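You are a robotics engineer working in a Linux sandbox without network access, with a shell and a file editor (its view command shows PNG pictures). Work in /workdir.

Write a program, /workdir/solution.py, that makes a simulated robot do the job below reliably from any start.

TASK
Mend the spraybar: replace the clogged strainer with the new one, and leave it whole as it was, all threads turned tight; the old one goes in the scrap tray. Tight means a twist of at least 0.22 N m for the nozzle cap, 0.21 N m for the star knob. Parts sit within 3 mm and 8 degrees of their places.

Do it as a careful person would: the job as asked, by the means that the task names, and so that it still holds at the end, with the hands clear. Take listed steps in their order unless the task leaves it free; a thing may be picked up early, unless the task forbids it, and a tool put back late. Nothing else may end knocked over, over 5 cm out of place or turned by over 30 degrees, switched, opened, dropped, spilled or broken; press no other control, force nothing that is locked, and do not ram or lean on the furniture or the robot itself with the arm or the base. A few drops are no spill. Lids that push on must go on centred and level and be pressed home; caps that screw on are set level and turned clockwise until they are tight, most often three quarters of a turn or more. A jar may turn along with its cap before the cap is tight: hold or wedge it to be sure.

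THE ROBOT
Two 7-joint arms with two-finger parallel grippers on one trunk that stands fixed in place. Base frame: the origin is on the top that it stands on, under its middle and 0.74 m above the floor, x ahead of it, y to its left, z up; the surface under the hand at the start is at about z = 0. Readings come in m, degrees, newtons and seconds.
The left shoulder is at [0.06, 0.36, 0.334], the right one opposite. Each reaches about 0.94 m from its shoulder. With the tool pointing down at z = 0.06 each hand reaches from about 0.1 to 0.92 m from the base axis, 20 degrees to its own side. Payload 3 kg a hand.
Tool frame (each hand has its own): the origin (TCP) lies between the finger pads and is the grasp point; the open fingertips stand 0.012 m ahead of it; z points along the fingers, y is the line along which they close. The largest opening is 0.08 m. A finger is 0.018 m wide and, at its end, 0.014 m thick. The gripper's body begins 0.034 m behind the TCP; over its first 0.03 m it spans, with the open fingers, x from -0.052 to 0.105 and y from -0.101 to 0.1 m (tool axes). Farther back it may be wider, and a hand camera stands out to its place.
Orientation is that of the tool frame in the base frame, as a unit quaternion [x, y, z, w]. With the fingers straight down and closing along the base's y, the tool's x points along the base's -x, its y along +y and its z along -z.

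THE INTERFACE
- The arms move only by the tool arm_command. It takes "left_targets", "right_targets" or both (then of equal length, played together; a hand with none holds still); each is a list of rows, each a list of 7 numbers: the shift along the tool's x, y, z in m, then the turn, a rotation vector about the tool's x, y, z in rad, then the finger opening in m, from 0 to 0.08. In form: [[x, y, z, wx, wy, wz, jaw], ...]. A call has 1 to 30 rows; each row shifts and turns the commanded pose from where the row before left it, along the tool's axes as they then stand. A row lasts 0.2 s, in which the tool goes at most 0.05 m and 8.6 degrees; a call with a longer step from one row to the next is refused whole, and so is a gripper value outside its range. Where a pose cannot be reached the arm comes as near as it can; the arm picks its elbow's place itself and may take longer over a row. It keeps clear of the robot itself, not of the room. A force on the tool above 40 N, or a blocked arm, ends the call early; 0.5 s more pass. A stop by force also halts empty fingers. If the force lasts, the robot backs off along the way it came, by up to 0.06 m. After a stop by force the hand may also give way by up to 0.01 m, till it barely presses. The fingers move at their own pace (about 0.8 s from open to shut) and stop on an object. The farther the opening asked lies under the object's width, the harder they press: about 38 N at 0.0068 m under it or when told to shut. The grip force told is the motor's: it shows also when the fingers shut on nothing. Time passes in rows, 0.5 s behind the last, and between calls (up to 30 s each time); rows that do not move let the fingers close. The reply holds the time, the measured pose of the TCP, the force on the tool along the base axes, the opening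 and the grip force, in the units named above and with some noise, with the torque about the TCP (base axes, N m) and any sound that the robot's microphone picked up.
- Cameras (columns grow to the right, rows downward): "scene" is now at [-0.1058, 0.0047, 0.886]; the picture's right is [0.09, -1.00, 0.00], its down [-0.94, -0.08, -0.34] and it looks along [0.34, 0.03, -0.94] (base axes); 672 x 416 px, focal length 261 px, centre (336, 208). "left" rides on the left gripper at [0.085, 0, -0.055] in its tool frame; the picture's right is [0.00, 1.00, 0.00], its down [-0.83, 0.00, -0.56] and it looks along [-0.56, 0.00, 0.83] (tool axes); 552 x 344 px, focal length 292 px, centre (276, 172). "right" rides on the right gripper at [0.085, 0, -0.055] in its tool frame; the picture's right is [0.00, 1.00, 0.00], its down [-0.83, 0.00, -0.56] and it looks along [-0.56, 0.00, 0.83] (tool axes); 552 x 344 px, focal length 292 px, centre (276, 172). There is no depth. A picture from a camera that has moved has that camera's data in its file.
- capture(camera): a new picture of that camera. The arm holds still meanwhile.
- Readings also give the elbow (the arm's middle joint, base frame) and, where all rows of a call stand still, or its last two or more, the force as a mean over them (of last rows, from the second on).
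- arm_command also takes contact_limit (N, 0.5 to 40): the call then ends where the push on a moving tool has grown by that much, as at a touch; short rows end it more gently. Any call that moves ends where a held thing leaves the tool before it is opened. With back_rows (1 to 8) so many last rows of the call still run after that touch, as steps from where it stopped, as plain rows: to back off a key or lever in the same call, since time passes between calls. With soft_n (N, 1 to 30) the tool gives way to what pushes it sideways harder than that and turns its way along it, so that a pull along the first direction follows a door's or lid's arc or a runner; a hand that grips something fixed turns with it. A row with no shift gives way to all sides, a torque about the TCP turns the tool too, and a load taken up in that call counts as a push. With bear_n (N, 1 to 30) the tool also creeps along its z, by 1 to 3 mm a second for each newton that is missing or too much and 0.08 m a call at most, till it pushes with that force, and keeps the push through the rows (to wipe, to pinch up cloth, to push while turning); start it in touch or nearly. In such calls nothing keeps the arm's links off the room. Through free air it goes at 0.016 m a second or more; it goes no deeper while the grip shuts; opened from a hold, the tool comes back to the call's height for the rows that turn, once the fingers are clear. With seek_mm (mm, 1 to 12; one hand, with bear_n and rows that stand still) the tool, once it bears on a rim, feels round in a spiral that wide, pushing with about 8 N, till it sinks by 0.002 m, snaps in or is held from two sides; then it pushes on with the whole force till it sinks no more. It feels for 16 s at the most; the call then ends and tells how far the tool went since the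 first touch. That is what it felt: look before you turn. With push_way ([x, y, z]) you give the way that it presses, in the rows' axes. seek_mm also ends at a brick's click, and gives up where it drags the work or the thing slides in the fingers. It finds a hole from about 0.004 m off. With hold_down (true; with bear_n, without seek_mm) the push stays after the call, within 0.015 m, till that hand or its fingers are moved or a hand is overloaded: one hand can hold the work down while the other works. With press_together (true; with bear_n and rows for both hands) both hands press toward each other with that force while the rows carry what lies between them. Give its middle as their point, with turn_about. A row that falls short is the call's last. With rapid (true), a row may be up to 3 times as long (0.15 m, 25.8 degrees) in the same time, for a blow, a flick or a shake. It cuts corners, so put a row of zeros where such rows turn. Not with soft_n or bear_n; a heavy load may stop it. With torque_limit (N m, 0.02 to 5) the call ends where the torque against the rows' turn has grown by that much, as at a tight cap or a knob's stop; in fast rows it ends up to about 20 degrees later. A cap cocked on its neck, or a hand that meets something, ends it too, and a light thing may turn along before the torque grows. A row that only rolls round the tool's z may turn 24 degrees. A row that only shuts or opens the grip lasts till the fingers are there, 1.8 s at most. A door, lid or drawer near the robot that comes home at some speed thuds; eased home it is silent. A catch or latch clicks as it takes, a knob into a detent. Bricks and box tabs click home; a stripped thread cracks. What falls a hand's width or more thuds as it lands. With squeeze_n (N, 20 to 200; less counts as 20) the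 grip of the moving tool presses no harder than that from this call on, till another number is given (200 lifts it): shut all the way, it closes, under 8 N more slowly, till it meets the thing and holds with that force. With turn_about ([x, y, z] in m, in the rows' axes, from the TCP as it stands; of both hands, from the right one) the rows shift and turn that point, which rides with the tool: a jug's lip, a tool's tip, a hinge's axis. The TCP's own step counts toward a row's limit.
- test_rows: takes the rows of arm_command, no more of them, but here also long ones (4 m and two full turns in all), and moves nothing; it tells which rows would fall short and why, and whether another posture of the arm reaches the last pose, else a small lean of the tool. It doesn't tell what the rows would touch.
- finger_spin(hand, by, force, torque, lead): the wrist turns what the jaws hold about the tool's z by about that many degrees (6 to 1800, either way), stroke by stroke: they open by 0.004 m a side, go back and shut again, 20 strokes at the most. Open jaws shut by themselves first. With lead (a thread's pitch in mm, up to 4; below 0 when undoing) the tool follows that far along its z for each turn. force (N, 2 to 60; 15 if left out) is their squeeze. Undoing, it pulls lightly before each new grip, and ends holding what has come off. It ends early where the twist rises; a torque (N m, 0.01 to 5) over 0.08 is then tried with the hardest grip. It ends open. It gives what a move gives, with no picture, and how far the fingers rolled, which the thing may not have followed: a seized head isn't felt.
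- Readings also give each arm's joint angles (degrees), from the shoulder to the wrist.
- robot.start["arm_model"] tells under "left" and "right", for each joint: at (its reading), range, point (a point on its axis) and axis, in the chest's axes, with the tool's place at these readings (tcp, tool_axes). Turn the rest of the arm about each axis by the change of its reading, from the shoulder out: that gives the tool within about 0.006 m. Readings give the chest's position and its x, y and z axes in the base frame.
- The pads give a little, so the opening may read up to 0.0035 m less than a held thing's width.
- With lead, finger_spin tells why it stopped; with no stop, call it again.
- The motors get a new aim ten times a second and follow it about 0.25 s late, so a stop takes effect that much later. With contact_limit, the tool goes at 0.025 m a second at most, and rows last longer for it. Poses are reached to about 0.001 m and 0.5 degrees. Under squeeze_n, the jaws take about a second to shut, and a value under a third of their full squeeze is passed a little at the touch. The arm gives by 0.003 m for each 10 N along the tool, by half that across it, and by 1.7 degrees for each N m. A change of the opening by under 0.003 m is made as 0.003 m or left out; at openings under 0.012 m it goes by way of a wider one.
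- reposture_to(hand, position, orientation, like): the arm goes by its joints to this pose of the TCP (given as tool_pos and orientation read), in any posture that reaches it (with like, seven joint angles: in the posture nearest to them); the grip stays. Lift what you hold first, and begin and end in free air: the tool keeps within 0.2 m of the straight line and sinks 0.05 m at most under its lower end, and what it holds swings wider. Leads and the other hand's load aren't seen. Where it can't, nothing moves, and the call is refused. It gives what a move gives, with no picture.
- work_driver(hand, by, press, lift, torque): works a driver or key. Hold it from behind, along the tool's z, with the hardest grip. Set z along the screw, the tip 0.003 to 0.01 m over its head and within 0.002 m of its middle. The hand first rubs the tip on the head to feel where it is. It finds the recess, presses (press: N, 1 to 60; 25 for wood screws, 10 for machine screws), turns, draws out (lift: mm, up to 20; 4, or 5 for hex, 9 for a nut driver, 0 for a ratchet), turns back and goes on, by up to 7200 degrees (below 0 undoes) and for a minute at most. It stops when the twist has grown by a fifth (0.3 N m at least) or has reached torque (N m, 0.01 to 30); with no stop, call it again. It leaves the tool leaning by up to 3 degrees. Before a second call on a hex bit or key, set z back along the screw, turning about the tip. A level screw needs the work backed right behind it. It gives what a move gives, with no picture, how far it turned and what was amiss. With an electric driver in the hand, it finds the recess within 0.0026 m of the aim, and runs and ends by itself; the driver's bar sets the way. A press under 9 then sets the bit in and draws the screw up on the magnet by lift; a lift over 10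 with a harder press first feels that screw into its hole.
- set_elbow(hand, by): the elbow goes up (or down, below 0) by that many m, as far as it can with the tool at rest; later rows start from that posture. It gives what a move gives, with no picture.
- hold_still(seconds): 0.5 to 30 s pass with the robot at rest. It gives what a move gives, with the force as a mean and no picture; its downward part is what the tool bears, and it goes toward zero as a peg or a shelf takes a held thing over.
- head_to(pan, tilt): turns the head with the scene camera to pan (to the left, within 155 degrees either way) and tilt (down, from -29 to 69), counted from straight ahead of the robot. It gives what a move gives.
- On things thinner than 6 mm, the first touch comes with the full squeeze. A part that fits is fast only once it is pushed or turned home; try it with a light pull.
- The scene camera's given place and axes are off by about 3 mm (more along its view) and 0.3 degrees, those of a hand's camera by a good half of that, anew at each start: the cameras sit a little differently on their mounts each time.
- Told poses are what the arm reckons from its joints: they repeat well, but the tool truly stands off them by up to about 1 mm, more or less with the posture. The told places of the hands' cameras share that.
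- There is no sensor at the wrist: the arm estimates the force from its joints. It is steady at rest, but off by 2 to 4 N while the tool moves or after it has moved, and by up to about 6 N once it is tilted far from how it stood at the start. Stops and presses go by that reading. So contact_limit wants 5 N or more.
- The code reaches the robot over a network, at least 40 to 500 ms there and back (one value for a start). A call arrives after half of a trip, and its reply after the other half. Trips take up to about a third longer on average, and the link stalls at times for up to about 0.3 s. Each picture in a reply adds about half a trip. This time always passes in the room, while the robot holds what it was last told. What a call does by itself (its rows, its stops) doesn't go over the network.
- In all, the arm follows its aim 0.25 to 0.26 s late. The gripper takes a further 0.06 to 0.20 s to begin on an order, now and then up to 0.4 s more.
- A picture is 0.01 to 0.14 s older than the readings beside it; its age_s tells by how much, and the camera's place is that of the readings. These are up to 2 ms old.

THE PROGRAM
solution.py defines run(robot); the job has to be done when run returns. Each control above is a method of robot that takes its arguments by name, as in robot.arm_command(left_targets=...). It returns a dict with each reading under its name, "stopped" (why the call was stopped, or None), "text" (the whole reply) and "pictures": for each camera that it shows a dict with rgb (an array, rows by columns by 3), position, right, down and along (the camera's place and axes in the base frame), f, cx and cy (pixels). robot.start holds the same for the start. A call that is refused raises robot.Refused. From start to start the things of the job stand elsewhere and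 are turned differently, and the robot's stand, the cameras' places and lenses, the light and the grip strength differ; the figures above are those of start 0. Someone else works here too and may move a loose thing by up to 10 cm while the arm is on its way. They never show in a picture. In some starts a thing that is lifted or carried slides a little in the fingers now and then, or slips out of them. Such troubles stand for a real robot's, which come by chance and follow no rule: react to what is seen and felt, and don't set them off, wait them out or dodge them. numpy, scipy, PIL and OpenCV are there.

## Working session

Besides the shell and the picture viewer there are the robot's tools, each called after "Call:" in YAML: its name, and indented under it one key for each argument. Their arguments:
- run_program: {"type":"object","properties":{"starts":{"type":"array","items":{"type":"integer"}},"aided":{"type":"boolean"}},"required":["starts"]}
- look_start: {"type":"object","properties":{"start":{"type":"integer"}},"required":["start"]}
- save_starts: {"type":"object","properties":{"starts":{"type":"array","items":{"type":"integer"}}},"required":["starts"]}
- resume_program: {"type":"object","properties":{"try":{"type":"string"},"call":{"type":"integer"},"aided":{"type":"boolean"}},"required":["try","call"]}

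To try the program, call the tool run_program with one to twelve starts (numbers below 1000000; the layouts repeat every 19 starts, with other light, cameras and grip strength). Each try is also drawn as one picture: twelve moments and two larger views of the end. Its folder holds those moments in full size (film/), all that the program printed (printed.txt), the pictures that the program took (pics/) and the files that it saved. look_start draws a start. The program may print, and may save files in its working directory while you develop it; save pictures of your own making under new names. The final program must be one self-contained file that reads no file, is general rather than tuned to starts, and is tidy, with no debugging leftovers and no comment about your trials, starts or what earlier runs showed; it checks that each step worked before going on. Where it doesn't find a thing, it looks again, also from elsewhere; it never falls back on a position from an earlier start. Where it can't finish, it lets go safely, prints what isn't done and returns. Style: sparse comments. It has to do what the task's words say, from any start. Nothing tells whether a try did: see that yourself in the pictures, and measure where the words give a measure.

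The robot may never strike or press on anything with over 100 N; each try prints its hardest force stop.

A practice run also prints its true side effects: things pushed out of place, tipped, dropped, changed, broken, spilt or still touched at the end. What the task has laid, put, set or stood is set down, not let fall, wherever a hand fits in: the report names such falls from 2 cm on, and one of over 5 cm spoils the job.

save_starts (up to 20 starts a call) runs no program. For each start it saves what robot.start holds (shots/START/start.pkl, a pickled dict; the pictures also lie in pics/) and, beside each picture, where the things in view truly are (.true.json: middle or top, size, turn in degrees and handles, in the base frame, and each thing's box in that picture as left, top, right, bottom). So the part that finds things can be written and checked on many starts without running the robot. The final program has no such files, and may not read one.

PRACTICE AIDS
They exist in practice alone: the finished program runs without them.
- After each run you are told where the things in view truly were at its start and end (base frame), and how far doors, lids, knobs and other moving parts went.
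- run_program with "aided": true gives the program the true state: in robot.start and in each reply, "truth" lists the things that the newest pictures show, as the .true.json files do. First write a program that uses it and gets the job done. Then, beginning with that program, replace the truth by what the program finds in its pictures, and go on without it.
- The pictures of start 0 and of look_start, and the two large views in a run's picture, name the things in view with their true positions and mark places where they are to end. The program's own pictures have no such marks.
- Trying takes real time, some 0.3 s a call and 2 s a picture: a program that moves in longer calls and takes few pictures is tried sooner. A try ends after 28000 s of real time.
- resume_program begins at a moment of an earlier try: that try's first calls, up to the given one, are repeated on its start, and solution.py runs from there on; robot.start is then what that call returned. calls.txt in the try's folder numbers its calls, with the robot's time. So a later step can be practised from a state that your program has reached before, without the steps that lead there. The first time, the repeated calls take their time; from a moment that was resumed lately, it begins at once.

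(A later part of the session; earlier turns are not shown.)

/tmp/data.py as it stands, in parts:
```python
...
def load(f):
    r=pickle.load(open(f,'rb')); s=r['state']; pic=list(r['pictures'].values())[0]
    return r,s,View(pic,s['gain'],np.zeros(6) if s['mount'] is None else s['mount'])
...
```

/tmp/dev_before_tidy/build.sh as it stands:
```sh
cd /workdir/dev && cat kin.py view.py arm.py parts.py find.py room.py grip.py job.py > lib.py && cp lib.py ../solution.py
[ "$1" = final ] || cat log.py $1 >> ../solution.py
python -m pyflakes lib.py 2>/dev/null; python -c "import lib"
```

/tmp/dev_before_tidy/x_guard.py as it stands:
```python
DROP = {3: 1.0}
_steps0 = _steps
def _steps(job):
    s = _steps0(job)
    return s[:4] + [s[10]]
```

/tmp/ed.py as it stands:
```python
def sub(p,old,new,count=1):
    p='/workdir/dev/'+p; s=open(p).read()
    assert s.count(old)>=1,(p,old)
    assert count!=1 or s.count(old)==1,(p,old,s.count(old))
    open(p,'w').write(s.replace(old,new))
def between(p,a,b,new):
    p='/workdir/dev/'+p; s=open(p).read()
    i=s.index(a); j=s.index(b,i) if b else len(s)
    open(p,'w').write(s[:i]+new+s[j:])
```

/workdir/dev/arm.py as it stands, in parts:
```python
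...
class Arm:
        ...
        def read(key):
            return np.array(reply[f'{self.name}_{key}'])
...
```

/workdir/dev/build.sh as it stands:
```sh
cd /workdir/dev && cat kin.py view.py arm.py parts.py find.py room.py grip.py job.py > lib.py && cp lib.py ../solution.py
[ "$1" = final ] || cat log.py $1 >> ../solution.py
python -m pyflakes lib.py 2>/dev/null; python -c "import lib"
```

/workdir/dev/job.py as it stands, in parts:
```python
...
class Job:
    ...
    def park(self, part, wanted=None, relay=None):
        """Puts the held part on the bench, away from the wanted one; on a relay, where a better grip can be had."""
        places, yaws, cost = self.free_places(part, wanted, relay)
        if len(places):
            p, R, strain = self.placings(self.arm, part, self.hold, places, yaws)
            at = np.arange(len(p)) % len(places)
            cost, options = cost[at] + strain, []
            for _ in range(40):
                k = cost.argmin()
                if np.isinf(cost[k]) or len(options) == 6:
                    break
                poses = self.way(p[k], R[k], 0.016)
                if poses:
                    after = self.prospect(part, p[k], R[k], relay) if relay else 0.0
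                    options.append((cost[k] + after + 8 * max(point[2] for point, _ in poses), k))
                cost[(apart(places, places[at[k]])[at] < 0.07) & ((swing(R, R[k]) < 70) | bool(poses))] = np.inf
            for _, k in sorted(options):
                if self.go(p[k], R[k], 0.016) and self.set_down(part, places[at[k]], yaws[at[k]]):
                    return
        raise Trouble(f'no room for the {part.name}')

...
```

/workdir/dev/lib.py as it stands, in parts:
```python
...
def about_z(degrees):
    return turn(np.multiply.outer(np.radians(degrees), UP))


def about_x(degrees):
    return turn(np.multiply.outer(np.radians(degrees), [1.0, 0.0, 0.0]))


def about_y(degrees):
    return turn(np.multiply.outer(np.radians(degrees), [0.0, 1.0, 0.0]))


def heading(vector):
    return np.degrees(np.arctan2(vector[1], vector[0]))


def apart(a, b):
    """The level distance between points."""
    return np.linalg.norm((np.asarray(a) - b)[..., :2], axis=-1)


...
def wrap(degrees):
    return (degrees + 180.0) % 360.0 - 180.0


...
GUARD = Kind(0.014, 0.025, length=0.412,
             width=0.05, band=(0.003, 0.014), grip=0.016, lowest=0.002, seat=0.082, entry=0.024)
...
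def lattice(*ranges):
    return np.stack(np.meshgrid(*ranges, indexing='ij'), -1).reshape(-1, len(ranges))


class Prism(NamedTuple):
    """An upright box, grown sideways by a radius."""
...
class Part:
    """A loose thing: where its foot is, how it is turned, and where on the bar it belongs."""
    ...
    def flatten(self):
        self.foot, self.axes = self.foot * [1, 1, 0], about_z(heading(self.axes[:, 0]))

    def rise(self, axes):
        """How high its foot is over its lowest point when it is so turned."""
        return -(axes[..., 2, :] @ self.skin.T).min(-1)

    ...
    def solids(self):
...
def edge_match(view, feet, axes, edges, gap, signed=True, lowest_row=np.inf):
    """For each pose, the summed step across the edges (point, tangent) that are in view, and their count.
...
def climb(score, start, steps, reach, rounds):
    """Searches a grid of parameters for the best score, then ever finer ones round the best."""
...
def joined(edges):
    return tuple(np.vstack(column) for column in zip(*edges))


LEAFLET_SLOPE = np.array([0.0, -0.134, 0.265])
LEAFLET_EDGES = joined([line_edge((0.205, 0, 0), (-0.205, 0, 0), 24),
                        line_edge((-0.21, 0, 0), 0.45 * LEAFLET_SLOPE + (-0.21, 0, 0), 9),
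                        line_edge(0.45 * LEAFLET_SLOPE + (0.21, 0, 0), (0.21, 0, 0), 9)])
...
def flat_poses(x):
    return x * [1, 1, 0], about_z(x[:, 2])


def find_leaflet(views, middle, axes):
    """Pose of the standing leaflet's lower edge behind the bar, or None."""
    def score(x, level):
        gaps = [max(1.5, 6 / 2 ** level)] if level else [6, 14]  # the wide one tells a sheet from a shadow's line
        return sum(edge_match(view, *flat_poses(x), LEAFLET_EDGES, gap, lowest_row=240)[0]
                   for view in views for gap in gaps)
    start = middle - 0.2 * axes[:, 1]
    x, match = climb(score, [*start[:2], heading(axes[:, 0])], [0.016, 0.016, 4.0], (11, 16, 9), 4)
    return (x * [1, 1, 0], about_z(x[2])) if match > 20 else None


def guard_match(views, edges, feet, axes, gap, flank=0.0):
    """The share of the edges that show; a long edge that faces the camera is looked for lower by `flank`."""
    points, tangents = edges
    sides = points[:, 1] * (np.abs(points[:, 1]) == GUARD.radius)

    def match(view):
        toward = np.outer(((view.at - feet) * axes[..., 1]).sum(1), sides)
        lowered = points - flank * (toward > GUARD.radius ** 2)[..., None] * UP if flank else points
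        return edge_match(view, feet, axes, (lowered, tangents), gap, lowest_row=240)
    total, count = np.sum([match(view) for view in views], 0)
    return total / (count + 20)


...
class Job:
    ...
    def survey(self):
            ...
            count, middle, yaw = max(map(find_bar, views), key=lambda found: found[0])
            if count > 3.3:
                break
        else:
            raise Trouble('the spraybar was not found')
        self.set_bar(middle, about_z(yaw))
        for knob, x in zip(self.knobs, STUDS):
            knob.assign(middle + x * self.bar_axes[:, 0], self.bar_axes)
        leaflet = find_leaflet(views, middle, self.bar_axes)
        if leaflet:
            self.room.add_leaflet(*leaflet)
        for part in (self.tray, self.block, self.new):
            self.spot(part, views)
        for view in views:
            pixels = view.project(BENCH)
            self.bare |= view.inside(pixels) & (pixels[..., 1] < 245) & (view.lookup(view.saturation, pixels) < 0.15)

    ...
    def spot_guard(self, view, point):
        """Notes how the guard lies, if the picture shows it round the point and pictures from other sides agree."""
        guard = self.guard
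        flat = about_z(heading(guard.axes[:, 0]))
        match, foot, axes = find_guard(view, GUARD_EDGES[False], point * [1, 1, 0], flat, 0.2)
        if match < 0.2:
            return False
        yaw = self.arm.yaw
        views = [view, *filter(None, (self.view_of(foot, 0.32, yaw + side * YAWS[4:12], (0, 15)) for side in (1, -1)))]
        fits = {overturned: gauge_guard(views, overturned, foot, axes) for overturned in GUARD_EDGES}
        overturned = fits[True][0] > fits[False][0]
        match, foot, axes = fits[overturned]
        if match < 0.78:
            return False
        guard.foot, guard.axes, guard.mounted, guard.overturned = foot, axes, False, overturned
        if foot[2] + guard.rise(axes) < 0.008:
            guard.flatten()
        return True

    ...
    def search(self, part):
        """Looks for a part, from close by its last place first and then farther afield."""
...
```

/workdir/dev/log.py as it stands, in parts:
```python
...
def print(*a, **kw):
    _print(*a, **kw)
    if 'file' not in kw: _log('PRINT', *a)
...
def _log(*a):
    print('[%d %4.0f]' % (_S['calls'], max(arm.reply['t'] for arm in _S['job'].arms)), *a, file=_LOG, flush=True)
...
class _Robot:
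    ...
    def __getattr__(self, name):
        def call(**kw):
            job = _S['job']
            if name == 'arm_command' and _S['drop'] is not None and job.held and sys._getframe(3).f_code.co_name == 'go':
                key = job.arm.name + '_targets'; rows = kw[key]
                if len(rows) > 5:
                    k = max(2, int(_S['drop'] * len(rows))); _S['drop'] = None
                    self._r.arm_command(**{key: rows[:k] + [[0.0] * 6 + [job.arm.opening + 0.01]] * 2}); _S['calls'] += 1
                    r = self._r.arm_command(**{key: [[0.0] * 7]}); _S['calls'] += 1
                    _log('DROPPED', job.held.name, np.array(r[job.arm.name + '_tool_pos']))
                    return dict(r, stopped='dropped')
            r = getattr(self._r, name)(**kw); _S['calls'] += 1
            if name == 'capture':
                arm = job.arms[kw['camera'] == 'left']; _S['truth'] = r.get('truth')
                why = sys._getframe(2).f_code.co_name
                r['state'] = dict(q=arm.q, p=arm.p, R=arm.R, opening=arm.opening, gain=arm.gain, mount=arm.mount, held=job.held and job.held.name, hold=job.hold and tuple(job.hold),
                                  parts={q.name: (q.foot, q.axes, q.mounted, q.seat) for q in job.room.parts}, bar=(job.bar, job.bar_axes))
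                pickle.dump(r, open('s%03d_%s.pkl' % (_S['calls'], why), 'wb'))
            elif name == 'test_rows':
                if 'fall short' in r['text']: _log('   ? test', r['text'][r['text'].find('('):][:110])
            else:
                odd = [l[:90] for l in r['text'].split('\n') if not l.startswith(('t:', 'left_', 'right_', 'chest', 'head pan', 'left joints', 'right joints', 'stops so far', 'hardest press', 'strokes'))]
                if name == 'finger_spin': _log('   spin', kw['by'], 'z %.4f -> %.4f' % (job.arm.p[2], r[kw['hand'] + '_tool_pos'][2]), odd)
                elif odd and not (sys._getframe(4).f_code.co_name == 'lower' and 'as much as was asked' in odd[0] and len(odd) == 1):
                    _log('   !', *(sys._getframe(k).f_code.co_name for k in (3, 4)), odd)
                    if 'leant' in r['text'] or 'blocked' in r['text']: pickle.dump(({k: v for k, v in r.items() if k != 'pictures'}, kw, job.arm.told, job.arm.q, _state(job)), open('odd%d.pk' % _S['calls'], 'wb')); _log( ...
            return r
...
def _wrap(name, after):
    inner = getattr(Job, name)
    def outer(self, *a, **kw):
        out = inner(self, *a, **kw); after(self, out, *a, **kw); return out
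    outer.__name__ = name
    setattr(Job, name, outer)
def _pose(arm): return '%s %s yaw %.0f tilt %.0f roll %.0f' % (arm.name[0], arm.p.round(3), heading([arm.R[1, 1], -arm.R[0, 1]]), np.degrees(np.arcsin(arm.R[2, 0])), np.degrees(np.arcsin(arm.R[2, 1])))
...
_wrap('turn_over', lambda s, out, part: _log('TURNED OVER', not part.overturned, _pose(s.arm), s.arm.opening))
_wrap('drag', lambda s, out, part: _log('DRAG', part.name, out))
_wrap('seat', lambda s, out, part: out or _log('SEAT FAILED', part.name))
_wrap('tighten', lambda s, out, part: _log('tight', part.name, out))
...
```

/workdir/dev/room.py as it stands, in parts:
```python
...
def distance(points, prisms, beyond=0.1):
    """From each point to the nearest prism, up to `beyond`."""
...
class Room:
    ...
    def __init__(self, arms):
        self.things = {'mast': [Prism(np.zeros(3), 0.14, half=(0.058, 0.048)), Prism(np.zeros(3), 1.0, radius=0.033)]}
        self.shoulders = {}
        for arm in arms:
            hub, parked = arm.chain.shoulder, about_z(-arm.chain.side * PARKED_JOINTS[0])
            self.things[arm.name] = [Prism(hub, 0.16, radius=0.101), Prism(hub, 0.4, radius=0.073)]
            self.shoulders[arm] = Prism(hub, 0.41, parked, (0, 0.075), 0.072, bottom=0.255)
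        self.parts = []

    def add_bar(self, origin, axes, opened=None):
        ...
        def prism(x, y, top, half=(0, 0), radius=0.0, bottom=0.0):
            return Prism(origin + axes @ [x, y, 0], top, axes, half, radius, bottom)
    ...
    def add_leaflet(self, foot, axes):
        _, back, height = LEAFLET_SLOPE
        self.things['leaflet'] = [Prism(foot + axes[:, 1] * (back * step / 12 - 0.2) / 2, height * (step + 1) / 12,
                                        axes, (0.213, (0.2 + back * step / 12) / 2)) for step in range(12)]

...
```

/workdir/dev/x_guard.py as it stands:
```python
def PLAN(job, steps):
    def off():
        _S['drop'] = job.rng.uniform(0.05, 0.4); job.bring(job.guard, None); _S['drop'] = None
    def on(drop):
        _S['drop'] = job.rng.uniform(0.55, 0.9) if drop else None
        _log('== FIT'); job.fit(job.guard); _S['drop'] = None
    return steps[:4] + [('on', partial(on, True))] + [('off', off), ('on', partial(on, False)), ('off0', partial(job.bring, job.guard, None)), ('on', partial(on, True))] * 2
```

```bash
cd /workdir; cat > /tmp/e7.py <<'EOF'
exec(open('/tmp/ed.py').read())
sub('job.py', "cost[k] + after + 8 * max(", "cost[k] + after + 20 * max(")
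EOF
python /tmp/e7.py; grep -a "gauge" runs/055_start0/log.txt | head -6 | cut -c1-170; ls runs/055_start0/s1[6-9]*.pkl runs/055_start1/s6[3-5]*.pkl | xargs -n1 basename | tr '\n' ' '; cat > /tmp/pk.py <<'EOF'
import sys,pickle,numpy as np,cv2
from PIL import Image
ims=[]
for f in sys.argv[2:]:
    r=pickle.load(open(f,'rb')); im=np.ascontiguousarray(list(r['pictures'].values())[0]['rgb']); im=cv2.resize(im,None,fx=.75,fy=.75,interpolation=cv2.INTER_AREA)
    cv2.putText(im,'/'.join(f.split('/')[-2:])[4:26],(2,12),0,.4,(255,0,255),1); ims.append(im)
c=int(sys.argv[1])
while len(ims)%c: ims.append(ims[0]*0)
Image.fromarray(np.vstack([np.hstack(ims[i:i+c]) for i in range(0,len(ims),c)])).save('/tmp/a.png')
EOF
python /tmp/pk.py 3 $(ls runs/055_start0/s1[6-9]*.pkl | head -3) $(ls runs/055_start1/s6[3-5]*.pkl | head -3) $(ls runs/055_start11/s1[6-9]*.pkl | head -3); cat /tmp/data.py
```

```text
[171  585] gauge 3 [0.381 0.023 0.   ] -> 0.23 [ 0.417 -0.123  0.011] [-0.104 -0.022  0.994] err [-92.2 -63.2  33. ] lean 6/123
[171  585] gauge 3 [0.381 0.023 0.   ] -> 0.27 [0.362 0.159 0.021] [ 0.275 -0.063  0.96 ] err [ -37.4 -342.6   23.4] lean 16/123
[180  613] gauge 3 [ 0.316 -0.184  0.   ] -> 0.39 [ 0.248 -0.133  0.051] [0.133 0.419 0.898] err [ 73.4 -55.2  -6.1] lean 26/123
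[180  613] gauge 3 [ 0.316 -0.184  0.   ] -> 0.47 [ 0.248 -0.131  0.056] [0.146 0.602 0.785] err [ 72.2 -57.6 -10.6] lean 38/123
[189  642] gauge 3 [ 0.314 -0.183  0.   ] -> 0.35 [ 0.328 -0.177  0.073] [ 0.13  -0.514  0.848] err [ -2.7  -5.4 -28.3] lean 32/123
[189  642] gauge 3 [ 0.314 -0.183  0.   ] -> 0.37 [ 0.241 -0.127  0.05 ] [0.143 0.495 0.857] err [ 80.5 -60.7  -5.4] lean 31/123
s164_view_of.pkl s167_view_of.pkl s171_view_of.pkl s174_view_of.pkl s177_view_of.pkl s180_view_of.pkl s183_view_of.pkl s186_view_of.pkl s189_view_of.pkl s192_view_of.pkl s195_view_of.pkl s199_view_of.pkl s630_view_of.pkl s639_view_of.pkl s642_view_of.pkl s645_view_of.pkl s654_view_of.pkl s657_view_of.pkl import sys,glob,pickle; sys.path.insert(0,'/workdir/dev')
from lib import *
np.set_printoptions(precision=2,suppress=True,linewidth=200)
TRUE={'right knob': 'star knob', 'left knob': 'star knob', 'guard': 'nozzle guard', 'cap': 'nozzle cap', 'tip': 'brass tip','clogged strainer': 'clogged strainer', 'new strainer': 'new strainer'}
KINDS={'right knob':KNOB,'left knob':KNOB,'guard':GUARD,'cap':CAP,'tip':TIP,'clogged strainer':CLOGGED,'new strainer':STRAINER}
def load(f):
    r=pickle.load(open(f,'rb')); s=r['state']; pic=list(r['pictures'].values())[0]
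    return r,s,View(pic,s['gain'],np.zeros(6) if s['mount'] is None else s['mount'])
def true_of(r,name,near):
    c=[t for t in r.get('truth') or [] if t['name']==TRUE[name] and 'centre' in t]
    return min(c,key=lambda t:np.linalg.norm(t['centre']-near),default=None)
```

View /tmp/a.png

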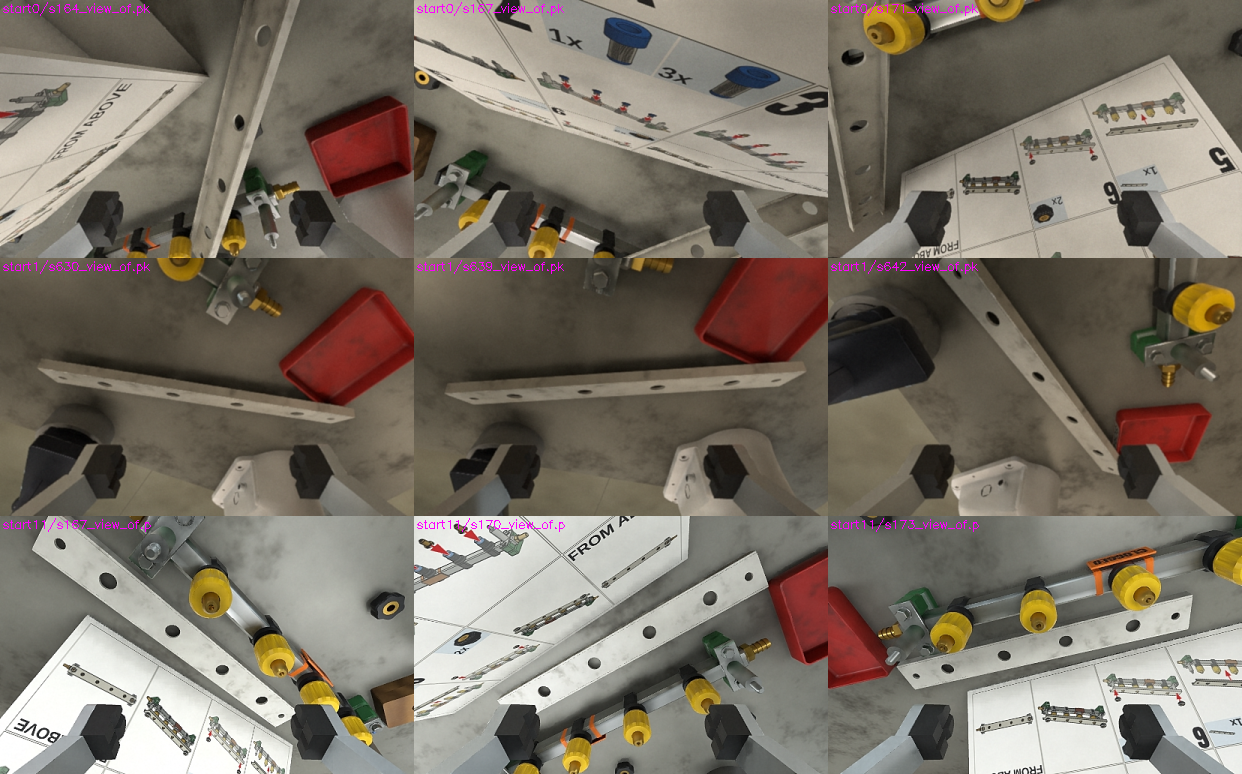

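```bash
cd /workdir/dev; export OMP_NUM_THREADS=1; sh build.sh; cat > /tmp/g5.py <<'EOF'
exec(open('/tmp/data.py').read())
import re
def fl(views,start,yaw):
    def score(x, level):
        gaps = [max(1.5, 6 / 2 ** level)] if level else [6, 14]
        return sum(edge_match(view, *flat_poses(x), LEAFLET_EDGES, gap, lowest_row=240)[0] for view in views for gap in gaps)
    x, match = climb(score, [*start[:2], yaw], [0.012, 0.012, 3.0], (7, 7, 7), 4)
    seen=sum(edge_match(view, *flat_poses(x[None]), LEAFLET_EDGES, 1.5, lowest_row=240)[1][0] for view in views)
    old=climb(score, [*start[:2], yaw], [0.004, 0.004, 1.0], (1, 1, 1), 4)[1]
    return x,match,seen,old
for run in sorted(glob.glob('/workdir/runs/055_*')):
    st=pickle.load(open(run+'/step3.st','rb')); P=Prism(*st['things']['leaflet'][0]); foot=P.middle+P.axes[:,1]*.1; yaw=heading(P.axes[:,0])
    fs=sorted(glob.glob(run+'/s*_view_of.pkl')); num=[int(re.search(r'/s(\d+)_',f)[1]) for f in fs]
    for c in [int(l[1:].split()[0]) for l in open(run+'/log.txt',errors='ignore') if 'spot_guard True' in l][:7]:
        k=num.index(c); L=[load(f) for f in fs[k-2:k+1]]; views=[l[2] for l in L]
        t=[t for l in L for t in l[0]['truth'] if t['name']=='leaflet']
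        x,m,seen,old=fl(views,foot,yaw)
        tr='?'
        if t: A=about_z(t[0]['yaw']+180); f=np.array(t[0]['centre'])*[1,1,0]+.0965*A[:,1]; tr='true moved %s %.0f err %s %.0f'%(((f-foot)[:2]*1e3).round(),wrap(t[0]['yaw']+180-yaw),((x[:2]-f[:2])*1e3).round(),wrap(x[2]-t[0]['yaw']-180))
        print(run[-8:],c,'match %.0f of %d old %.0f'%(m,seen,old),tr)
EOF
python /tmp/g5.py
```

```text
5_start1 187 match 11 of 44 old 7 true moved [-1. -1.] -0 err [-53. -68.] -19
5_start1 240 match 54 of 82 old 6 true moved [15. -9.] 6 err [ 3. -2.] -1
5_start1 297 match 50 of 58 old 3 ?
5_start1 327 match 63 of 68 old 5 ?
5_start1 344 match 37 of 67 old 9 true moved [ 31. -12.] 11 err [-114.  -60.] 1
5_start1 359 match 69 of 90 old 5 true moved [ 31. -12.] 11 err [-112.  -80.] 0
5_start1 378 match 62 of 84 old 7 true moved [ 31. -12.] 11 err [-112.  -93.] 0
_start11 173 match 50 of 88 old 12 true moved [ 43. -24.] 13 err [-64. -73.] -2
_start11 182 match 70 of 91 old 10 true moved [ 43. -24.] 13 err [ 5. -1.] 0
_start14 175 match 37 of 52 old 38 true moved [-3.  2.] 0 err [ 3. -0.] -0
_start14 253 match 55 of 86 old 40 true moved [-3.  2.] 0 err [-81. -98.] -3
_start14 373 match 38 of 53 old 33 true moved [-3.  2.] 0 err [6. 6.] -0
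_start14 448 match 35 of 47 old 33 true moved [-3.  2.] 0 err [ 9. 18.] -0
_start14 551 match 40 of 54 old 37 true moved [-3.  2.] 0 err [6. 6.] 0
_start16 173 match 44 of 67 old 33 true moved [7. 3.] -3 err [ 0. -0.] 0
_start16 261 match 38 of 74 old 6 true moved [16.  9.] -7 err [-64.  81.] 0
_start16 271 match 32 of 78 old 8 true moved [16.  9.] -7 err [-58.  66.] 1
_start16 304 match 58 of 79 old 16 true moved [18.  9.] -7 err [ 0. -1.] 0
_start16 359 match 29 of 93 old 13 true moved [18.  9.] -7 err [-90. -75.] -1
_start16 460 match 59 of 62 old 3 ?
_start17 172 match 65 of 86 old 66 true moved [1. 2.] -1 err [ 1. -2.] 0
_start17 181 match 69 of 80 old 71 true moved [1. 2.] -1 err [ 2. -1.] -0
_start17 231 match 51 of 72 old 52 true moved [1. 2.] -1 err [ 1. -2.] 1
_start18 177 match 43 of 55 old 44 true moved [-2.  2.] -0 err [ 4. -1.] -0
_start18 315 match 52 of 79 old 35 true moved [9. 6.] -2 err [-72. -78.] -4
_start18 324 match 45 of 83 old 38 true moved [9. 6.] -2 err [-90. -75.] -12
_start18 382 match 65 of 78 old 34 ?
5_start2 167 match 31 of 77 old 37 true moved [ 8. -1.] 2 err [-104.   -5.] 8
5_start2 176 match 42 of 84 old 7 true moved [ 8. -1.] 2 err [-52.  43.] 1
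5_start2 220 match 45 of 88 old 66 true moved [ 8. -1.] 2 err [-70. -77.] 1
5_start2 236 match 27 of 82 old 27 true moved [ 8. -1.] 2 err [-109.   51.] 12
```

```bash
cd /workdir/dev; export OMP_NUM_THREADS=1; python - <<'EOF'
s=open('/tmp/g5.py').read()
s=s.replace("def fl(views,start,yaw):","BASE=lattice(np.linspace(-.2,.2,9),[-.012,-.04,-.07],[0.0])\ndef fl(views,start,yaw,solids):")
s=s.replace("return sum(edge_match(view, *flat_poses(x), LEAFLET_EDGES, gap, lowest_row=240)[0] for view in views for gap in gaps)",
 "f,A=flat_poses(x); free=distance(f[:,None]+BASE@A.transpose(0,2,1),solids,.01).min(1)>0\n        return free*sum(edge_match(view, f,A, LEAFLET_EDGES, gap, lowest_row=240)[0] for view in views for gap in gaps)")
s=s.replace("for c in [int(l[1:].split()[0]) for l in open(run+'/log.txt',errors='ignore') if 'spot_guard True' in l][:7]:",
 "for l in [l for l in open(run+'/log.txt',errors='ignore') if 'spot_guard True' in l][:7]:\n        c=int(l[1:].split()[0]); m=re.search(r'True \\[(.*?)\\] yaw (\\S+)',l); g=Part('g',GUARD,np.array(list(map(float,m[1].split())))); g.axes=about_z(float(m[2]))")
s=s.replace("fl(views,foot,yaw)","fl(views,foot,yaw,[g.prism()]+[Prism(*p) for p in st['things']['bar']])")
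open('/tmp/g5.py','w').write(s)
EOF
python /tmp/g5.py
```

```text
5_start1 187 match 8 of 34 old 7 true moved [-1. -1.] -0 err [-87. -10.] 9
5_start1 240 match 54 of 82 old -0 true moved [15. -9.] 6 err [ 3. -2.] -1
5_start1 297 match 50 of 58 old -0 ?
5_start1 327 match 63 of 68 old -0 ?
5_start1 344 match 28 of 39 old 9 true moved [ 31. -12.] 11 err [ 2. -0.] -0
5_start1 359 match 59 of 78 old 5 true moved [ 31. -12.] 11 err [ 0. -2.] -0
5_start1 378 match 51 of 65 old 7 true moved [ 31. -12.] 11 err [ 0. -0.] -0
_start11 173 match 64 of 78 old 0 true moved [ 43. -24.] 13 err [ 6. -1.] 0
_start11 182 match 70 of 91 old 0 true moved [ 43. -24.] 13 err [ 5. -1.] 0
_start14 175 match 37 of 52 old 38 true moved [-3.  2.] 0 err [ 3. -0.] -0
_start14 253 match 40 of 52 old 40 true moved [-3.  2.] 0 err [ 3. -2.] 0
_start14 373 match 38 of 53 old 33 true moved [-3.  2.] 0 err [6. 6.] -0
_start14 448 match 35 of 47 old 33 true moved [-3.  2.] 0 err [ 9. 18.] -0
_start14 551 match 40 of 54 old 37 true moved [-3.  2.] 0 err [6. 6.] 0
_start16 173 match 44 of 67 old 33 true moved [7. 3.] -3 err [ 0. -0.] 0
_start16 261 match 21 of 53 old -0 true moved [16.  9.] -7 err [38. 20.] -15
_start16 271 match 27 of 84 old -0 true moved [16.  9.] -7 err [25.  5.] 1
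_start16 304 match 58 of 79 old 16 true moved [18.  9.] -7 err [ 0. -1.] 0
_start16 359 match 53 of 68 old 13 true moved [18.  9.] -7 err [-1. -1.] 1
_start16 460 match 59 of 62 old 3 ?
_start17 172 match 65 of 86 old 66 true moved [1. 2.] -1 err [ 1. -2.] 0
_start17 181 match 69 of 80 old 71 true moved [1. 2.] -1 err [ 2. -1.] -0
_start17 231 match 51 of 72 old 52 true moved [1. 2.] -1 err [ 1. -2.] 1
_start18 177 match 43 of 55 old 44 true moved [-2.  2.] -0 err [ 4. -1.] -0
_start18 315 match 59 of 72 old 35 true moved [9. 6.] -2 err [ 2. -2.] 0
_start18 324 match 57 of 67 old 38 true moved [9. 6.] -2 err [ 2. -3.] 0
_start18 382 match 65 of 78 old 34 ?
5_start2 167 match 37 of 79 old -0 true moved [ 8. -1.] 2 err [-5.  1.] 1
5_start2 176 match 43 of 73 old -0 true moved [ 8. -1.] 2 err [ 5. -8.] 1
5_start2 220 match 74 of 90 old 66 true moved [ 8. -1.] 2 err [-1. -0.] 0
5_start2 236 match 25 of 63 old 27 true moved [ 8. -1.] 2 err [77. -8.] 20
```

```bash
cd /workdir; export OMP_NUM_THREADS=1; cat > /tmp/e8.py <<'EOF'
exec(open('/tmp/ed.py').read())
between('find.py', "def find_leaflet(views, middle, axes):", "def guard_match(", '''def find_leaflet(views, foot, axes, reach, solids):
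    """(Match, foot, axes) of the standing leaflet's lower edge, within that many steps of the pose and off the solids."""
    def score(x, level):
        feet, turns = flat_poses(x)
        free = distance(feet[:, None] + LEAFLET_BASE @ turns.transpose(0, 2, 1), solids, 0.01).min(1) > 0
        gaps = [max(1.5, 6 / 2 ** level)] if level else [6, 14]  # the wide one tells a sheet from a shadow's line
        return free * sum(edge_match(view, feet, turns, LEAFLET_EDGES, gap, lowest_row=240)[0]
                          for view in views for gap in gaps)
    x, match = climb(score, [*foot[:2], heading(axes[:, 0])], [0.016, 0.016, 4.0], reach, 4)
    return match, x * [1, 1, 0], about_z(x[2])


''')
sub('find.py', "LEAFLET_EDGES = joined(", "LEAFLET_BASE = lattice(np.linspace(-0.2, 0.2, 9), [-0.012, -0.04, -0.07], [0.0])\nLEAFLET_EDGES = joined(")
sub('job.py', '''        leaflet = find_leaflet(views, middle, self.bar_axes)
        if leaflet:
            self.room.add_leaflet(*leaflet)
''', '''        match, *pose = find_leaflet(views, middle - 0.2 * self.bar_axes[:, 1], self.bar_axes, (11, 16, 9), [])
        if match > 20:
            self.room.add_leaflet(*pose)
''')
sub('room.py', "        self.parts = []\n", "        self.parts, self.leaflet = [], None\n")
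sub('room.py', "        _, back, height = LEAFLET_SLOPE\n", "        self.leaflet, (_, back, height) = (foot, axes), LEAFLET_SLOPE\n")
sub('job.py', '''        guard.foot, guard.axes, guard.mounted, guard.overturned = foot, axes, False, overturned
        if foot[2] + guard.rise(axes) < 0.008:
            guard.flatten()
''', '''        # One that lies much aslant is taken with a nearly level hand, which rights it.
        roll = heading(axes[2, :0:-1])
        guard.axes, guard.mounted, guard.overturned = axes @ about_x(np.clip(roll, -12, 12) - roll), False, overturned
        guard.foot = foot + (axes - guard.axes)[:, 2] * GUARD.height / 2
        if foot[2] + guard.rise(axes) < 0.008:
            guard.flatten()
        if self.room.leaflet:
            match, *pose = find_leaflet(views, *self.room.leaflet, (6, 6, 6), [guard.prism(), *self.room.things['bar']])
            if match > 30:
                self.room.add_leaflet(*pose)
''')
EOF
python /tmp/e8.py; sh dev/build.sh x_guard.py; awk 'length>120 {print FILENAME": "FNR": "$0}' dev/lib.py; cd dev; python - <<'EOF'
from lib import *
A=about_z(70)@about_y(5)@about_x(37); roll=heading(A[2,:0:-1]); B=A@about_x(np.clip(roll,-12,12)-roll); print(roll,heading(B[2,:0:-1]))
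g=Part('g',GUARD); print(g.rise(A), g.skin[:3])
EOF
cat /tmp/reg.py | head -30
```

```text
dev/lib.py: 723:     """(Match, foot, axes) of the standing leaflet's lower edge, within that many steps of the pose and off the solids."""
37.0 12.000000000000002
0.03294220638841837 [[-0.206 -0.025  0.   ]
 [-0.206  0.     0.   ]
 [-0.206  0.025  0.   ]]
exec(open('/tmp/data.py').read())
import time
rows={}
for f in sorted(glob.glob('runs/02[456]_start*/s*_take.pkl')+glob.glob('runs/02[456]_start*/s*_set_down.pkl')):
    r,s,v=load(f)
    if not r.get('truth'): continue
    c=[(np.linalg.norm((q[0]-s['p'])[:2]),n) for n,q in s['parts'].items() if q[0] is not None and not q[2] and n in KINDS and n!='guard']
    if not c or min(c)[0]>0.04: continue
    n=min(c)[1]; P=Part(n,KINDS[n]); P.foot,P.axes=s['parts'][n][:2]
    t=true_of(r,n,P.middle)
    mf,ft,ax=find_resting(v,P,0.1,[],[])
    if t is None or np.linalg.norm(t['centre']-P.middle)>0.1:
        if mf<1.2: print('ghost',f,n,mf)
        continue
    if mf>=1.2: print('miss',f,n,round(mf,2),t['centre'],t['tilt']); continue
    e=(np.array(t['centre'])-ft-ax[:,2]*P.kind.height/2)*1e3; lean=np.degrees(np.arccos(ax[2,2].clip(-1,1)))
    if abs(lean-t['tilt'])>15 or np.linalg.norm(e)>3.5: print('wrong',f,n,round(mf,2),e,round(lean),t['tilt'])
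    else: rows.setdefault(n,[]).append((mf,np.hypot(*e[:2])))
for n,q in rows.items(): print(n,len(q),np.percentile(q,[50,90,100],axis=0).T.ravel())
```

```bash
cd /workdir; export OMP_NUM_THREADS=1; cat > /tmp/e9.py <<'EOF'
exec(open('/tmp/ed.py').read())
between('find.py', "def find_leaflet(", "def guard_match(", '''def find_leaflet(views, foot, axes, reach, solids):
    """(Match, foot, axes) of the standing leaflet's lower edge, within so many steps of the pose and off the solids."""
    def score(x, level):
        feet, turns = flat_poses(x)
        free = distance(feet[:, None] + LEAFLET_BASE @ turns.transpose(0, 2, 1), solids, 0.01).min(1) > 0
        gaps = [max(1.5, 6 / 2 ** level)] if level else [6, 14]  # the wide one tells a sheet from a shadow's line
        steps = sum(edge_match(view, feet, turns, LEAFLET_EDGES, gap, lowest_row=240)[0]
                    for view in views for gap in gaps)
        return free * steps - 250 * apart(feet, foot) / reach[1]
    x, match = climb(score, [*foot[:2], heading(axes[:, 0])], [0.016, 0.016, 4.0], reach, 4)
    return match, x * [1, 1, 0], about_z(x[2])


''')
EOF
python /tmp/e9.py; sh dev/build.sh x_guard.py; awk 'length>120 {print FILENAME": "FNR": "$0}' dev/lib.py; cat > /tmp/g6.py <<'EOF'
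exec(open('/tmp/data.py').read())
out=[]
for run in sorted(glob.glob('/workdir/runs/04[47]_*')+glob.glob('/workdir/runs/053_*')):
    fs=sorted(glob.glob(run+'/s0[01]*.pkl'))[:4]; L=[load(f) for f in fs]; views=[l[2] for l in L]
    t=[t for l in L for t in l[0]['truth'] if t['name']=='leaflet']
    if not t: continue
    count,middle,yaw=max(map(find_bar,views),key=lambda f:f[0]); B=about_z(yaw)
    m,ft,ax=find_leaflet(views,middle-.2*B[:,1],B,(11,16,9),[])
    A=about_z(t[0]['yaw']+180); f=np.array(t[0]['centre'])*[1,1,0]+.0965*A[:,1]
    out.append((m,apart(ft,f)*1e3,abs(wrap(heading(ax[:,0])-t[0]['yaw']-180))))
out=np.array(out); print(len(out),out.min(0),out.max(0))
EOF
python /tmp/g6.py
```

```text
20 [83.53  0.38  0.02] [113.72   4.79   0.61]
```

```bash
cd /workdir; export OMP_NUM_THREADS=1; cat > /tmp/e10.py <<'EOF'
exec(open('/tmp/ed.py').read())
sub('log.py', "                    if 'leant' in r['text']", "                    if 'passed its limit' in r['text']: _log('     F', r[job.arm.name + '_wrist_force'], r[job.arm.name + '_wrist_torque'], _pose(job.arm), '->', r[job.arm.name + '_tool_pos'], r['text'].split('\\n')[0][60:330])\n                    if 'leant' in r['text']")
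sub('log.py', "_wrap('drag', lambda s, out, part: _log('DRAG', part.name, out))", "_wrap('drag', lambda s, out, part: _log('DRAG', part.name, out))\n_wrap('drags', lambda s, out, part: _log('drags', [(m[:2].round(2).tolist(), round(min(c.min() for c in cs.values()), 1)) for m, _, _, _, cs in out[:3]]))")
EOF
python /tmp/e10.py; sh dev/build.sh x_guard.py
```

```text
(no output)
```

Call:
run_program:
  starts: [20,21,30,35,36,37,24,19]
  aided: true

```text
start 20: the program ran to its end; ended at 1675 s after 803 calls; force stops 2, the hardest at 45 N; side effects: none; picture: runs/056_start20/film.png
truly, at the start (base frame, m): brass tip middle [0.31, 0.235, 0.09], turned -90.0 degrees; new strainer middle [0.236, 0.432, 0.017], turned -127.0 degrees; brass tip middle [0.31, 0.145, 0.09], turned -90.0 degrees; brass tip middle [0.31, 0.055, 0.09], turned -90.0 degrees; nozzle guard middle [0.31, 0.1, 0.089], turned -90.0 degrees; star knob middle [0.31, 0.288, 0.105], turned -90.0 degrees; star knob middle [0.31, -0.088, 0.105], turned -90.0 degrees; scrap tray top [0.31, -0.235, 0.004], turned -90.0 degrees; leaflet middle [0.523, 0.137, 0.133], turned -101.0 degrees; strainer block middle [0.3, 0.39, 0.015], turned -90.0 degrees; scrap tray middle [0.31, -0.235, 0.014], turned -90.0 degrees; penetrating oil can middle [0.74, -0.45, 0.099], turned -96.0 degrees
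truly, at the end (base frame, m): brass tip middle [0.31, 0.235, 0.09], turned -90.0 degrees; new strainer middle [0.236, 0.432, 0.017], turned -127.0 degrees; brass tip middle [0.31, 0.145, 0.09], turned -90.0 degrees; brass tip middle [0.31, 0.055, 0.09], turned -90.0 degrees; nozzle guard middle [0.31, 0.101, 0.089], turned 90.0 degrees; nozzle cap middle [0.31, 0.145, 0.075], turned -90.0 degrees; nozzle cap middle [0.31, 0.055, 0.075], turned -90.0 degrees; star knob middle [0.181, 0.18, 0.009], turned 64.0 degrees; scrap tray top [0.308, -0.235, 0.004], turned -89.0 degrees; leaflet middle [0.556, 0.139, 0.133], turned -92.0 degrees; strainer block middle [0.3, 0.39, 0.015], turned -90.0 degrees
the guard slipped out
the guard slipped out
the guard slipped out
the guard slipped out
the guard slipped out
the guard slipped out
the guard slipped out
the guard slipped out

start 21: the program ran to its end; ended at 1898 s after 870 calls; force stops 1, the hardest at 40 N; side effects: none; picture: runs/056_start21/film.png
truly, at the start (base frame, m): brass tip middle [0.31, 0.235, 0.09], turned -90.0 degrees; new strainer middle [0.268, 0.469, 0.017], turned -134.0 degrees; brass tip middle [0.31, 0.145, 0.09], turned -90.0 degrees; brass tip middle [0.31, 0.055, 0.09], turned -90.0 degrees; brass tip middle [0.31, -0.035, 0.09], turned -90.0 degrees; nozzle guard middle [0.31, 0.1, 0.089], turned -90.0 degrees; star knob middle [0.31, 0.288, 0.105], turned -90.0 degrees; star knob middle [0.31, -0.088, 0.105], turned -90.0 degrees; scrap tray top [0.31, -0.235, 0.004], turned -90.0 degrees; leaflet middle [0.529, -0.025, 0.133], turned -96.0 degrees; strainer block middle [0.3, 0.39, 0.015], turned -90.0 degrees
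truly, at the end (base frame, m): brass tip middle [0.31, 0.235, 0.09], turned -90.0 degrees; brass tip middle [0.31, 0.145, 0.09], turned -90.0 degrees; brass tip middle [0.31, 0.055, 0.09], turned -90.0 degrees; brass tip middle [0.31, -0.035, 0.09], turned -90.0 degrees; nozzle guard middle [0.309, 0.101, 0.089], turned 90.0 degrees; nozzle cap middle [0.31, 0.145, 0.075], turned -90.0 degrees; nozzle cap middle [0.31, 0.055, 0.075], turned -90.0 degrees; star knob middle [0.159, 0.201, 0.009], turned -43.0 degrees; star knob middle [0.18, -0.08, 0.009], turned -111.0 degrees; scrap tray top [0.307, -0.235, 0.004], turned -89.0 degrees; leaflet middle [0.546, -0.022, 0.133], turned -93.0 degrees; strainer block middle [0.3, 0.39, 0.015], turned -90.0 degrees
the guard slipped out
the guard slipped out
the guard slipped out
the guard slipped out
the guard slipped out

start 30: the program ran to its end; ended at 2027 s after 862 calls; force stops 2, the hardest at 40 N; side effects: none; picture: runs/056_start30/film.png
truly, at the start (base frame, m): brass tip middle [0.26, 0.235, 0.09], turned -90.0 degrees; new strainer middle [0.233, 0.361, 0.009], turned 89.0 degrees; brass tip middle [0.26, 0.145, 0.09], turned -90.0 degrees; brass tip middle [0.26, 0.055, 0.09], turned -90.0 degrees; brass tip middle [0.26, -0.035, 0.09], turned -90.0 degrees; nozzle guard middle [0.26, 0.1, 0.089], turned -90.0 degrees; star knob middle [0.26, 0.288, 0.105], turned -90.0 degrees; star knob middle [0.26, -0.088, 0.105], turned -90.0 degrees; scrap tray top [0.26, -0.235, 0.004], turned -90.0 degrees; penetrating oil can middle [0.69, -0.45, 0.099], turned -96.0 degrees; leaflet middle [0.439, 0.115, 0.133], turned -100.0 degrees; strainer block middle [0.174, 0.324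, 0.015], turned -104.0 degrees
truly, at the end (base frame, m): brass tip middle [0.26, 0.235, 0.09], turned -90.0 degrees; new strainer middle [0.233, 0.361, 0.009], turned 89.0 degrees; brass tip middle [0.26, 0.145, 0.09], turned -90.0 degrees; brass tip middle [0.26, 0.055, 0.09], turned -90.0 degrees; brass tip middle [0.26, -0.035, 0.09], turned -90.0 degrees; nozzle guard middle [0.32, -0.073, 0.062], turned 166.0 degrees; nozzle cap middle [0.26, 0.235, 0.075], turned -90.0 degrees; nozzle cap middle [0.26, 0.145, 0.075], turned -90.0 degrees; nozzle cap middle [0.26, 0.055, 0.075], turned -90.0 degrees; nozzle cap middle [0.26, -0.035, 0.075], turned -91.0 degrees; star knob middle [0.14, 0.161, 0.009], turned 91.0 degrees; star knob middle [0.14, -0.12, 0.009], turned -69.0 degrees; scrap tray top [0.241, -0.242, 0.004], turned -84.0 degrees; leaflet middle [0.564, 0.126, 0.133], turned -72.0 degrees; strainer block middle [0.174, 0.324, 0.015], turned -104.0 degrees
the guard slipped out
the guard slipped out
the guard slipped out
the guard slipped out
the guard slipped out
the guard slipped out
the guard slipped out
Stopped: the guard was not found. Not done: on; off; on; off0; on

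start 35: the program ran to its end; ended at 2044 s after 850 calls; force stops 2, the hardest at 51 N; side effects: none; picture: runs/056_start35/film.png
truly, at the start (base frame, m): brass tip middle [0.26, 0.135, 0.09], turned -90.0 degrees; new strainer middle [0.198, 0.191, 0.017], turned 49.0 degrees; brass tip middle [0.26, 0.045, 0.09], turned -90.0 degrees; brass tip middle [0.26, -0.045, 0.09], turned -90.0 degrees; brass tip middle [0.26, -0.135, 0.09], turned -90.0 degrees; nozzle guard middle [0.26, 0.0, 0.089], turned -90.0 degrees; nozzle cap middle [0.26, 0.135, 0.075], turned -90.0 degrees; nozzle cap middle [0.26, 0.045, 0.075], turned -90.0 degrees; nozzle cap middle [0.26, -0.045, 0.075], turned -90.0 degrees; nozzle cap middle [0.26, -0.135, 0.075], turned -90.0 degrees; star knob middle [0.26, 0.188, 0.105], turned -90.0 degrees; star knob middle [0.26, -0.188, 0.105], turned -90.0 degrees; scrap tray top [0.26, -0.335, 0.004], turned -90.0 degrees; leaflet middle [0.501, -0.066, 0.133], turned -75.0 degrees; strainer block middle [0.25, 0.29, 0.015], turned -90.0 degrees; penetrating oil can middle [0.69, -0.55, 0.099], turned -96.0 degrees
truly, at the end (base frame, m): brass tip middle [0.26, 0.135, 0.09], turned -90.0 degrees; new strainer middle [0.198, 0.191, 0.017], turned 49.0 degrees; brass tip middle [0.26, 0.045, 0.09], turned -90.0 degrees; brass tip middle [0.26, -0.045, 0.09], turned -90.0 degrees; brass tip middle [0.26, -0.135, 0.09], turned -90.0 degrees; nozzle guard middle [0.26, 0.001, 0.089], turned 90.0 degrees; nozzle cap middle [0.26, 0.135, 0.075], turned -90.0 degrees; nozzle cap middle [0.26, 0.045, 0.075], turned -89.0 degrees; nozzle cap middle [0.26, -0.045, 0.075], turned -90.0 degrees; nozzle cap middle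 [0.26, -0.135, 0.075], turned -90.0 degrees; strainer block middle [0.25, 0.291, 0.015], turned -90.0 degrees; leaflet middle [0.546, -0.075, 0.133], turned -88.0 degrees
the right knob slipped out
the guard slipped out
the guard slipped out
the guard slipped out
the guard slipped out
the guard slipped out

start 36: the program ran to its end; ended at 1946 s after 728 calls; force stops 1, the hardest at 40 N; side effects: wj guard was dropped, not set down; picture: runs/056_start36/film.png
truly, at the start (base frame, m): new strainer middle [0.362, 0.009, 0.017], turned -93.0 degrees; brass tip middle [0.31, 0.005, 0.09], turned -90.0 degrees; brass tip middle [0.31, -0.085, 0.09], turned -90.0 degrees; nozzle guard middle [0.31, 0.05, 0.089], turned -90.0 degrees; star knob middle [0.31, 0.238, 0.105], turned -90.0 degrees; star knob middle [0.31, -0.138, 0.105], turned -90.0 degrees; scrap tray top [0.31, -0.285, 0.004], turned -90.0 degrees; leaflet middle [0.544, -0.045, 0.133], turned -80.0 degrees; thread tape box middle [0.74, 0.57, 0.045], turned -86.0 degrees; penetrating oil can middle [0.74, -0.5, 0.099], turned -96.0 degrees; strainer block middle [0.3, 0.34, 0.015], turned -90.0 degrees; scrap tray middle [0.31, -0.285, 0.014], turned -90.0 degrees
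truly, at the end (base frame, m): brass tip middle [0.31, 0.185, 0.09], turned -90.0 degrees; new strainer middle [0.329, -0.001, 0.009], turned 150.0 degrees; brass tip middle [0.31, 0.095, 0.09], turned -90.0 degrees; brass tip middle [0.31, 0.005, 0.09], turned -90.0 degrees; brass tip middle [0.31, -0.085, 0.09], turned -90.0 degrees; nozzle guard middle [0.347, -0.211, 0.051], turned -98.0 degrees; nozzle cap middle [0.31, 0.185, 0.075], turned -90.0 degrees; nozzle cap middle [0.31, 0.095, 0.075], turned -90.0 degrees; nozzle cap middle [0.31, 0.005, 0.075], turned -90.0 degrees; nozzle cap middle [0.31, -0.085, 0.075], turned -90.0 degrees; star knob middle [0.441, 0.281, 0.009], turned -150.0 degrees; star knob middle [0.179, -0.141, 0.009], turned -69.0 degrees; scrap tray top [0.309, -0.285, 0.004], turned -90.0 degrees; scrap tray middle [0.309, -0.285, 0.014], turned -90.0 degrees; leaflet middle [0.573, -0.042, 0.133], turned -81.0 degrees
the guard slipped out
the guard slipped out
the guard slipped out
Stopped: the guard was not found. Not done: on; off; on; off0; on

start 37: the program ran to its end; ended at 1077 s after 296 calls; force stops 0; side effects: none; picture: runs/056_start37/film.png
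truly, at the start (base frame, m): nozzle guard middle [0.26, 0.2, 0.089], turned -90.0 degrees; star knob middle [0.26, 0.388, 0.105], turned -90.0 degrees; star knob middle [0.26, 0.012, 0.105], turned -90.0 degrees; scrap tray top [0.26, -0.135, 0.004], turned -90.0 degrees; leaflet middle [0.458, 0.281, 0.133], turned -78.0 degrees; strainer block middle [0.25, 0.49, 0.015], turned -90.0 degrees
truly, at the end (base frame, m): brass tip middle [0.26, 0.335, 0.09], turned -90.0 degrees; brass tip middle [0.26, 0.245, 0.09], turned -90.0 degrees; brass tip middle [0.26, 0.155, 0.09], turned -90.0 degrees; brass tip middle [0.26, 0.065, 0.09], turned -90.0 degrees; nozzle guard middle [0.27, 0.0, 0.08], turned -110.0 degrees; nozzle cap middle [0.26, 0.335, 0.075], turned -90.0 degrees; nozzle cap middle [0.26, 0.245, 0.075], turned -90.0 degrees; nozzle cap middle [0.26, 0.155, 0.075], turned -90.0 degrees; nozzle cap middle [0.26, 0.065, 0.075], turned -90.0 degrees; star knob middle [0.14, 0.18, 0.009], turned 52.0 degrees; star knob middle [0.381, -0.02, 0.009], turned -40.0 degrees; scrap tray top [0.255, -0.138, 0.004], turned -91.0 degrees; scrap tray middle [0.255, -0.138, 0.014], turned -91.0 degrees; penetrating oil can middle [0.69, -0.35, 0.099], turned -96.0 degrees
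the guard slipped out
Stopped: the guard was not found. Not done: on; off; on; off0; on; off; on; off0; on

start 24: the program ran to its end; ended at 1894 s after 685 calls; force stops 0; side effects: none; picture: runs/056_start24/film.png
truly, at the start (base frame, m): brass tip middle [0.21, 0.185, 0.09], turned -90.0 degrees; new strainer middle [0.183, 0.314, 0.017], turned 159.0 degrees; brass tip middle [0.21, 0.095, 0.09], turned -90.0 degrees; brass tip middle [0.21, 0.005, 0.09], turned -90.0 degrees; brass tip middle [0.21, -0.085, 0.09], turned -90.0 degrees; nozzle guard middle [0.21, 0.05, 0.089], turned -90.0 degrees; nozzle cap middle [0.21, 0.185, 0.075], turned -90.0 degrees; nozzle cap middle [0.21, 0.095, 0.075], turned -90.0 degrees; nozzle cap middle [0.21, 0.005, 0.075], turned -90.0 degrees; nozzle cap middle [0.21, -0.085, 0.075], turned -90.0 degrees; star knob middle [0.21, 0.238, 0.105], turned -90.0 degrees; star knob middle [0.21, -0.138, 0.105], turned -90.0 degrees; leaflet middle [0.454, 0.132, 0.133], turned -99.0 degrees; penetrating oil can middle [0.64, -0.5, 0.099], turned -96.0 degrees; strainer block middle [0.196, 0.373, 0.015], turned -70.0 degrees
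truly, at the end (base frame, m): brass tip middle [0.21, 0.185, 0.09], turned -90.0 degrees; new strainer middle [0.183, 0.314, 0.017], turned 159.0 degrees; brass tip middle [0.21, 0.095, 0.09], turned -90.0 degrees; brass tip middle [0.21, 0.005, 0.09], turned -90.0 degrees; brass tip middle [0.21, -0.085, 0.09], turned -90.0 degrees; nozzle guard middle [0.211, 0.05, 0.089], turned -90.0 degrees; nozzle cap middle [0.21, 0.185, 0.075], turned -90.0 degrees; nozzle cap middle [0.21, 0.095, 0.075], turned -90.0 degrees; nozzle cap middle [0.21, 0.005, 0.075], turned -89.0 degrees; nozzle cap middle [0.21, -0.085, 0.075], turned -89.0 degrees; star knob middle [0.32, 0.301, 0.009], turned 172.0 degrees; star knob middle [0.574, -0.161, 0.009], turned 128.0 degrees; scrap tray middle [0.21, -0.285, 0.014], turned -90.0 degrees
the guard slipped out
the guard slipped out
the guard slipped out
the guard slipped out
the guard slipped out

start 19: the program ran to its end; ended at 1539 s after 699 calls; force stops 2, the hardest at 41 N; side effects: wj scrap was pushed out of place; picture: runs/056_start19/film.png
truly, at the start (base frame, m): new strainer middle [0.202, 0.363, 0.017], turned 37.0 degrees; nozzle guard middle [0.21, 0.0, 0.089], turned -90.0 degrees; star knob middle [0.21, 0.188, 0.105], turned -90.0 degrees; star knob middle [0.21, -0.188, 0.105], turned -90.0 degrees; scrap tray top [0.21, -0.335, 0.004], turned -90.0 degrees; leaflet middle [0.454, 0.014, 0.133], turned -78.0 degrees; penetrating oil can middle [0.64, -0.55, 0.099], turned -96.0 degrees
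truly, at the end (base frame, m): new strainer middle [0.202, 0.363, 0.017], turned 37.0 degrees; brass tip middle [0.21, 0.045, 0.09], turned -90.0 degrees; brass tip middle [0.21, -0.045, 0.09], turned -90.0 degrees; nozzle guard middle [0.21, -0.001, 0.089], turned -90.0 degrees; nozzle cap middle [0.21, 0.045, 0.075], turned -90.0 degrees; nozzle cap middle [0.21, -0.045, 0.075], turned -90.0 degrees; star knob middle [0.32, 0.301, 0.009], turned -120.0 degrees; scrap tray top [0.156, -0.483, 0.004], turned -164.0 degrees; leaflet middle [0.488, 0.01, 0.133], turned -88.0 degrees; strainer block middle [0.196, 0.289, 0.015], turned -88.0 degrees
the guard slipped out
the guard slipped out
the guard slipped out
the guard slipped out
the guard slipped out
the guard slipped out
```

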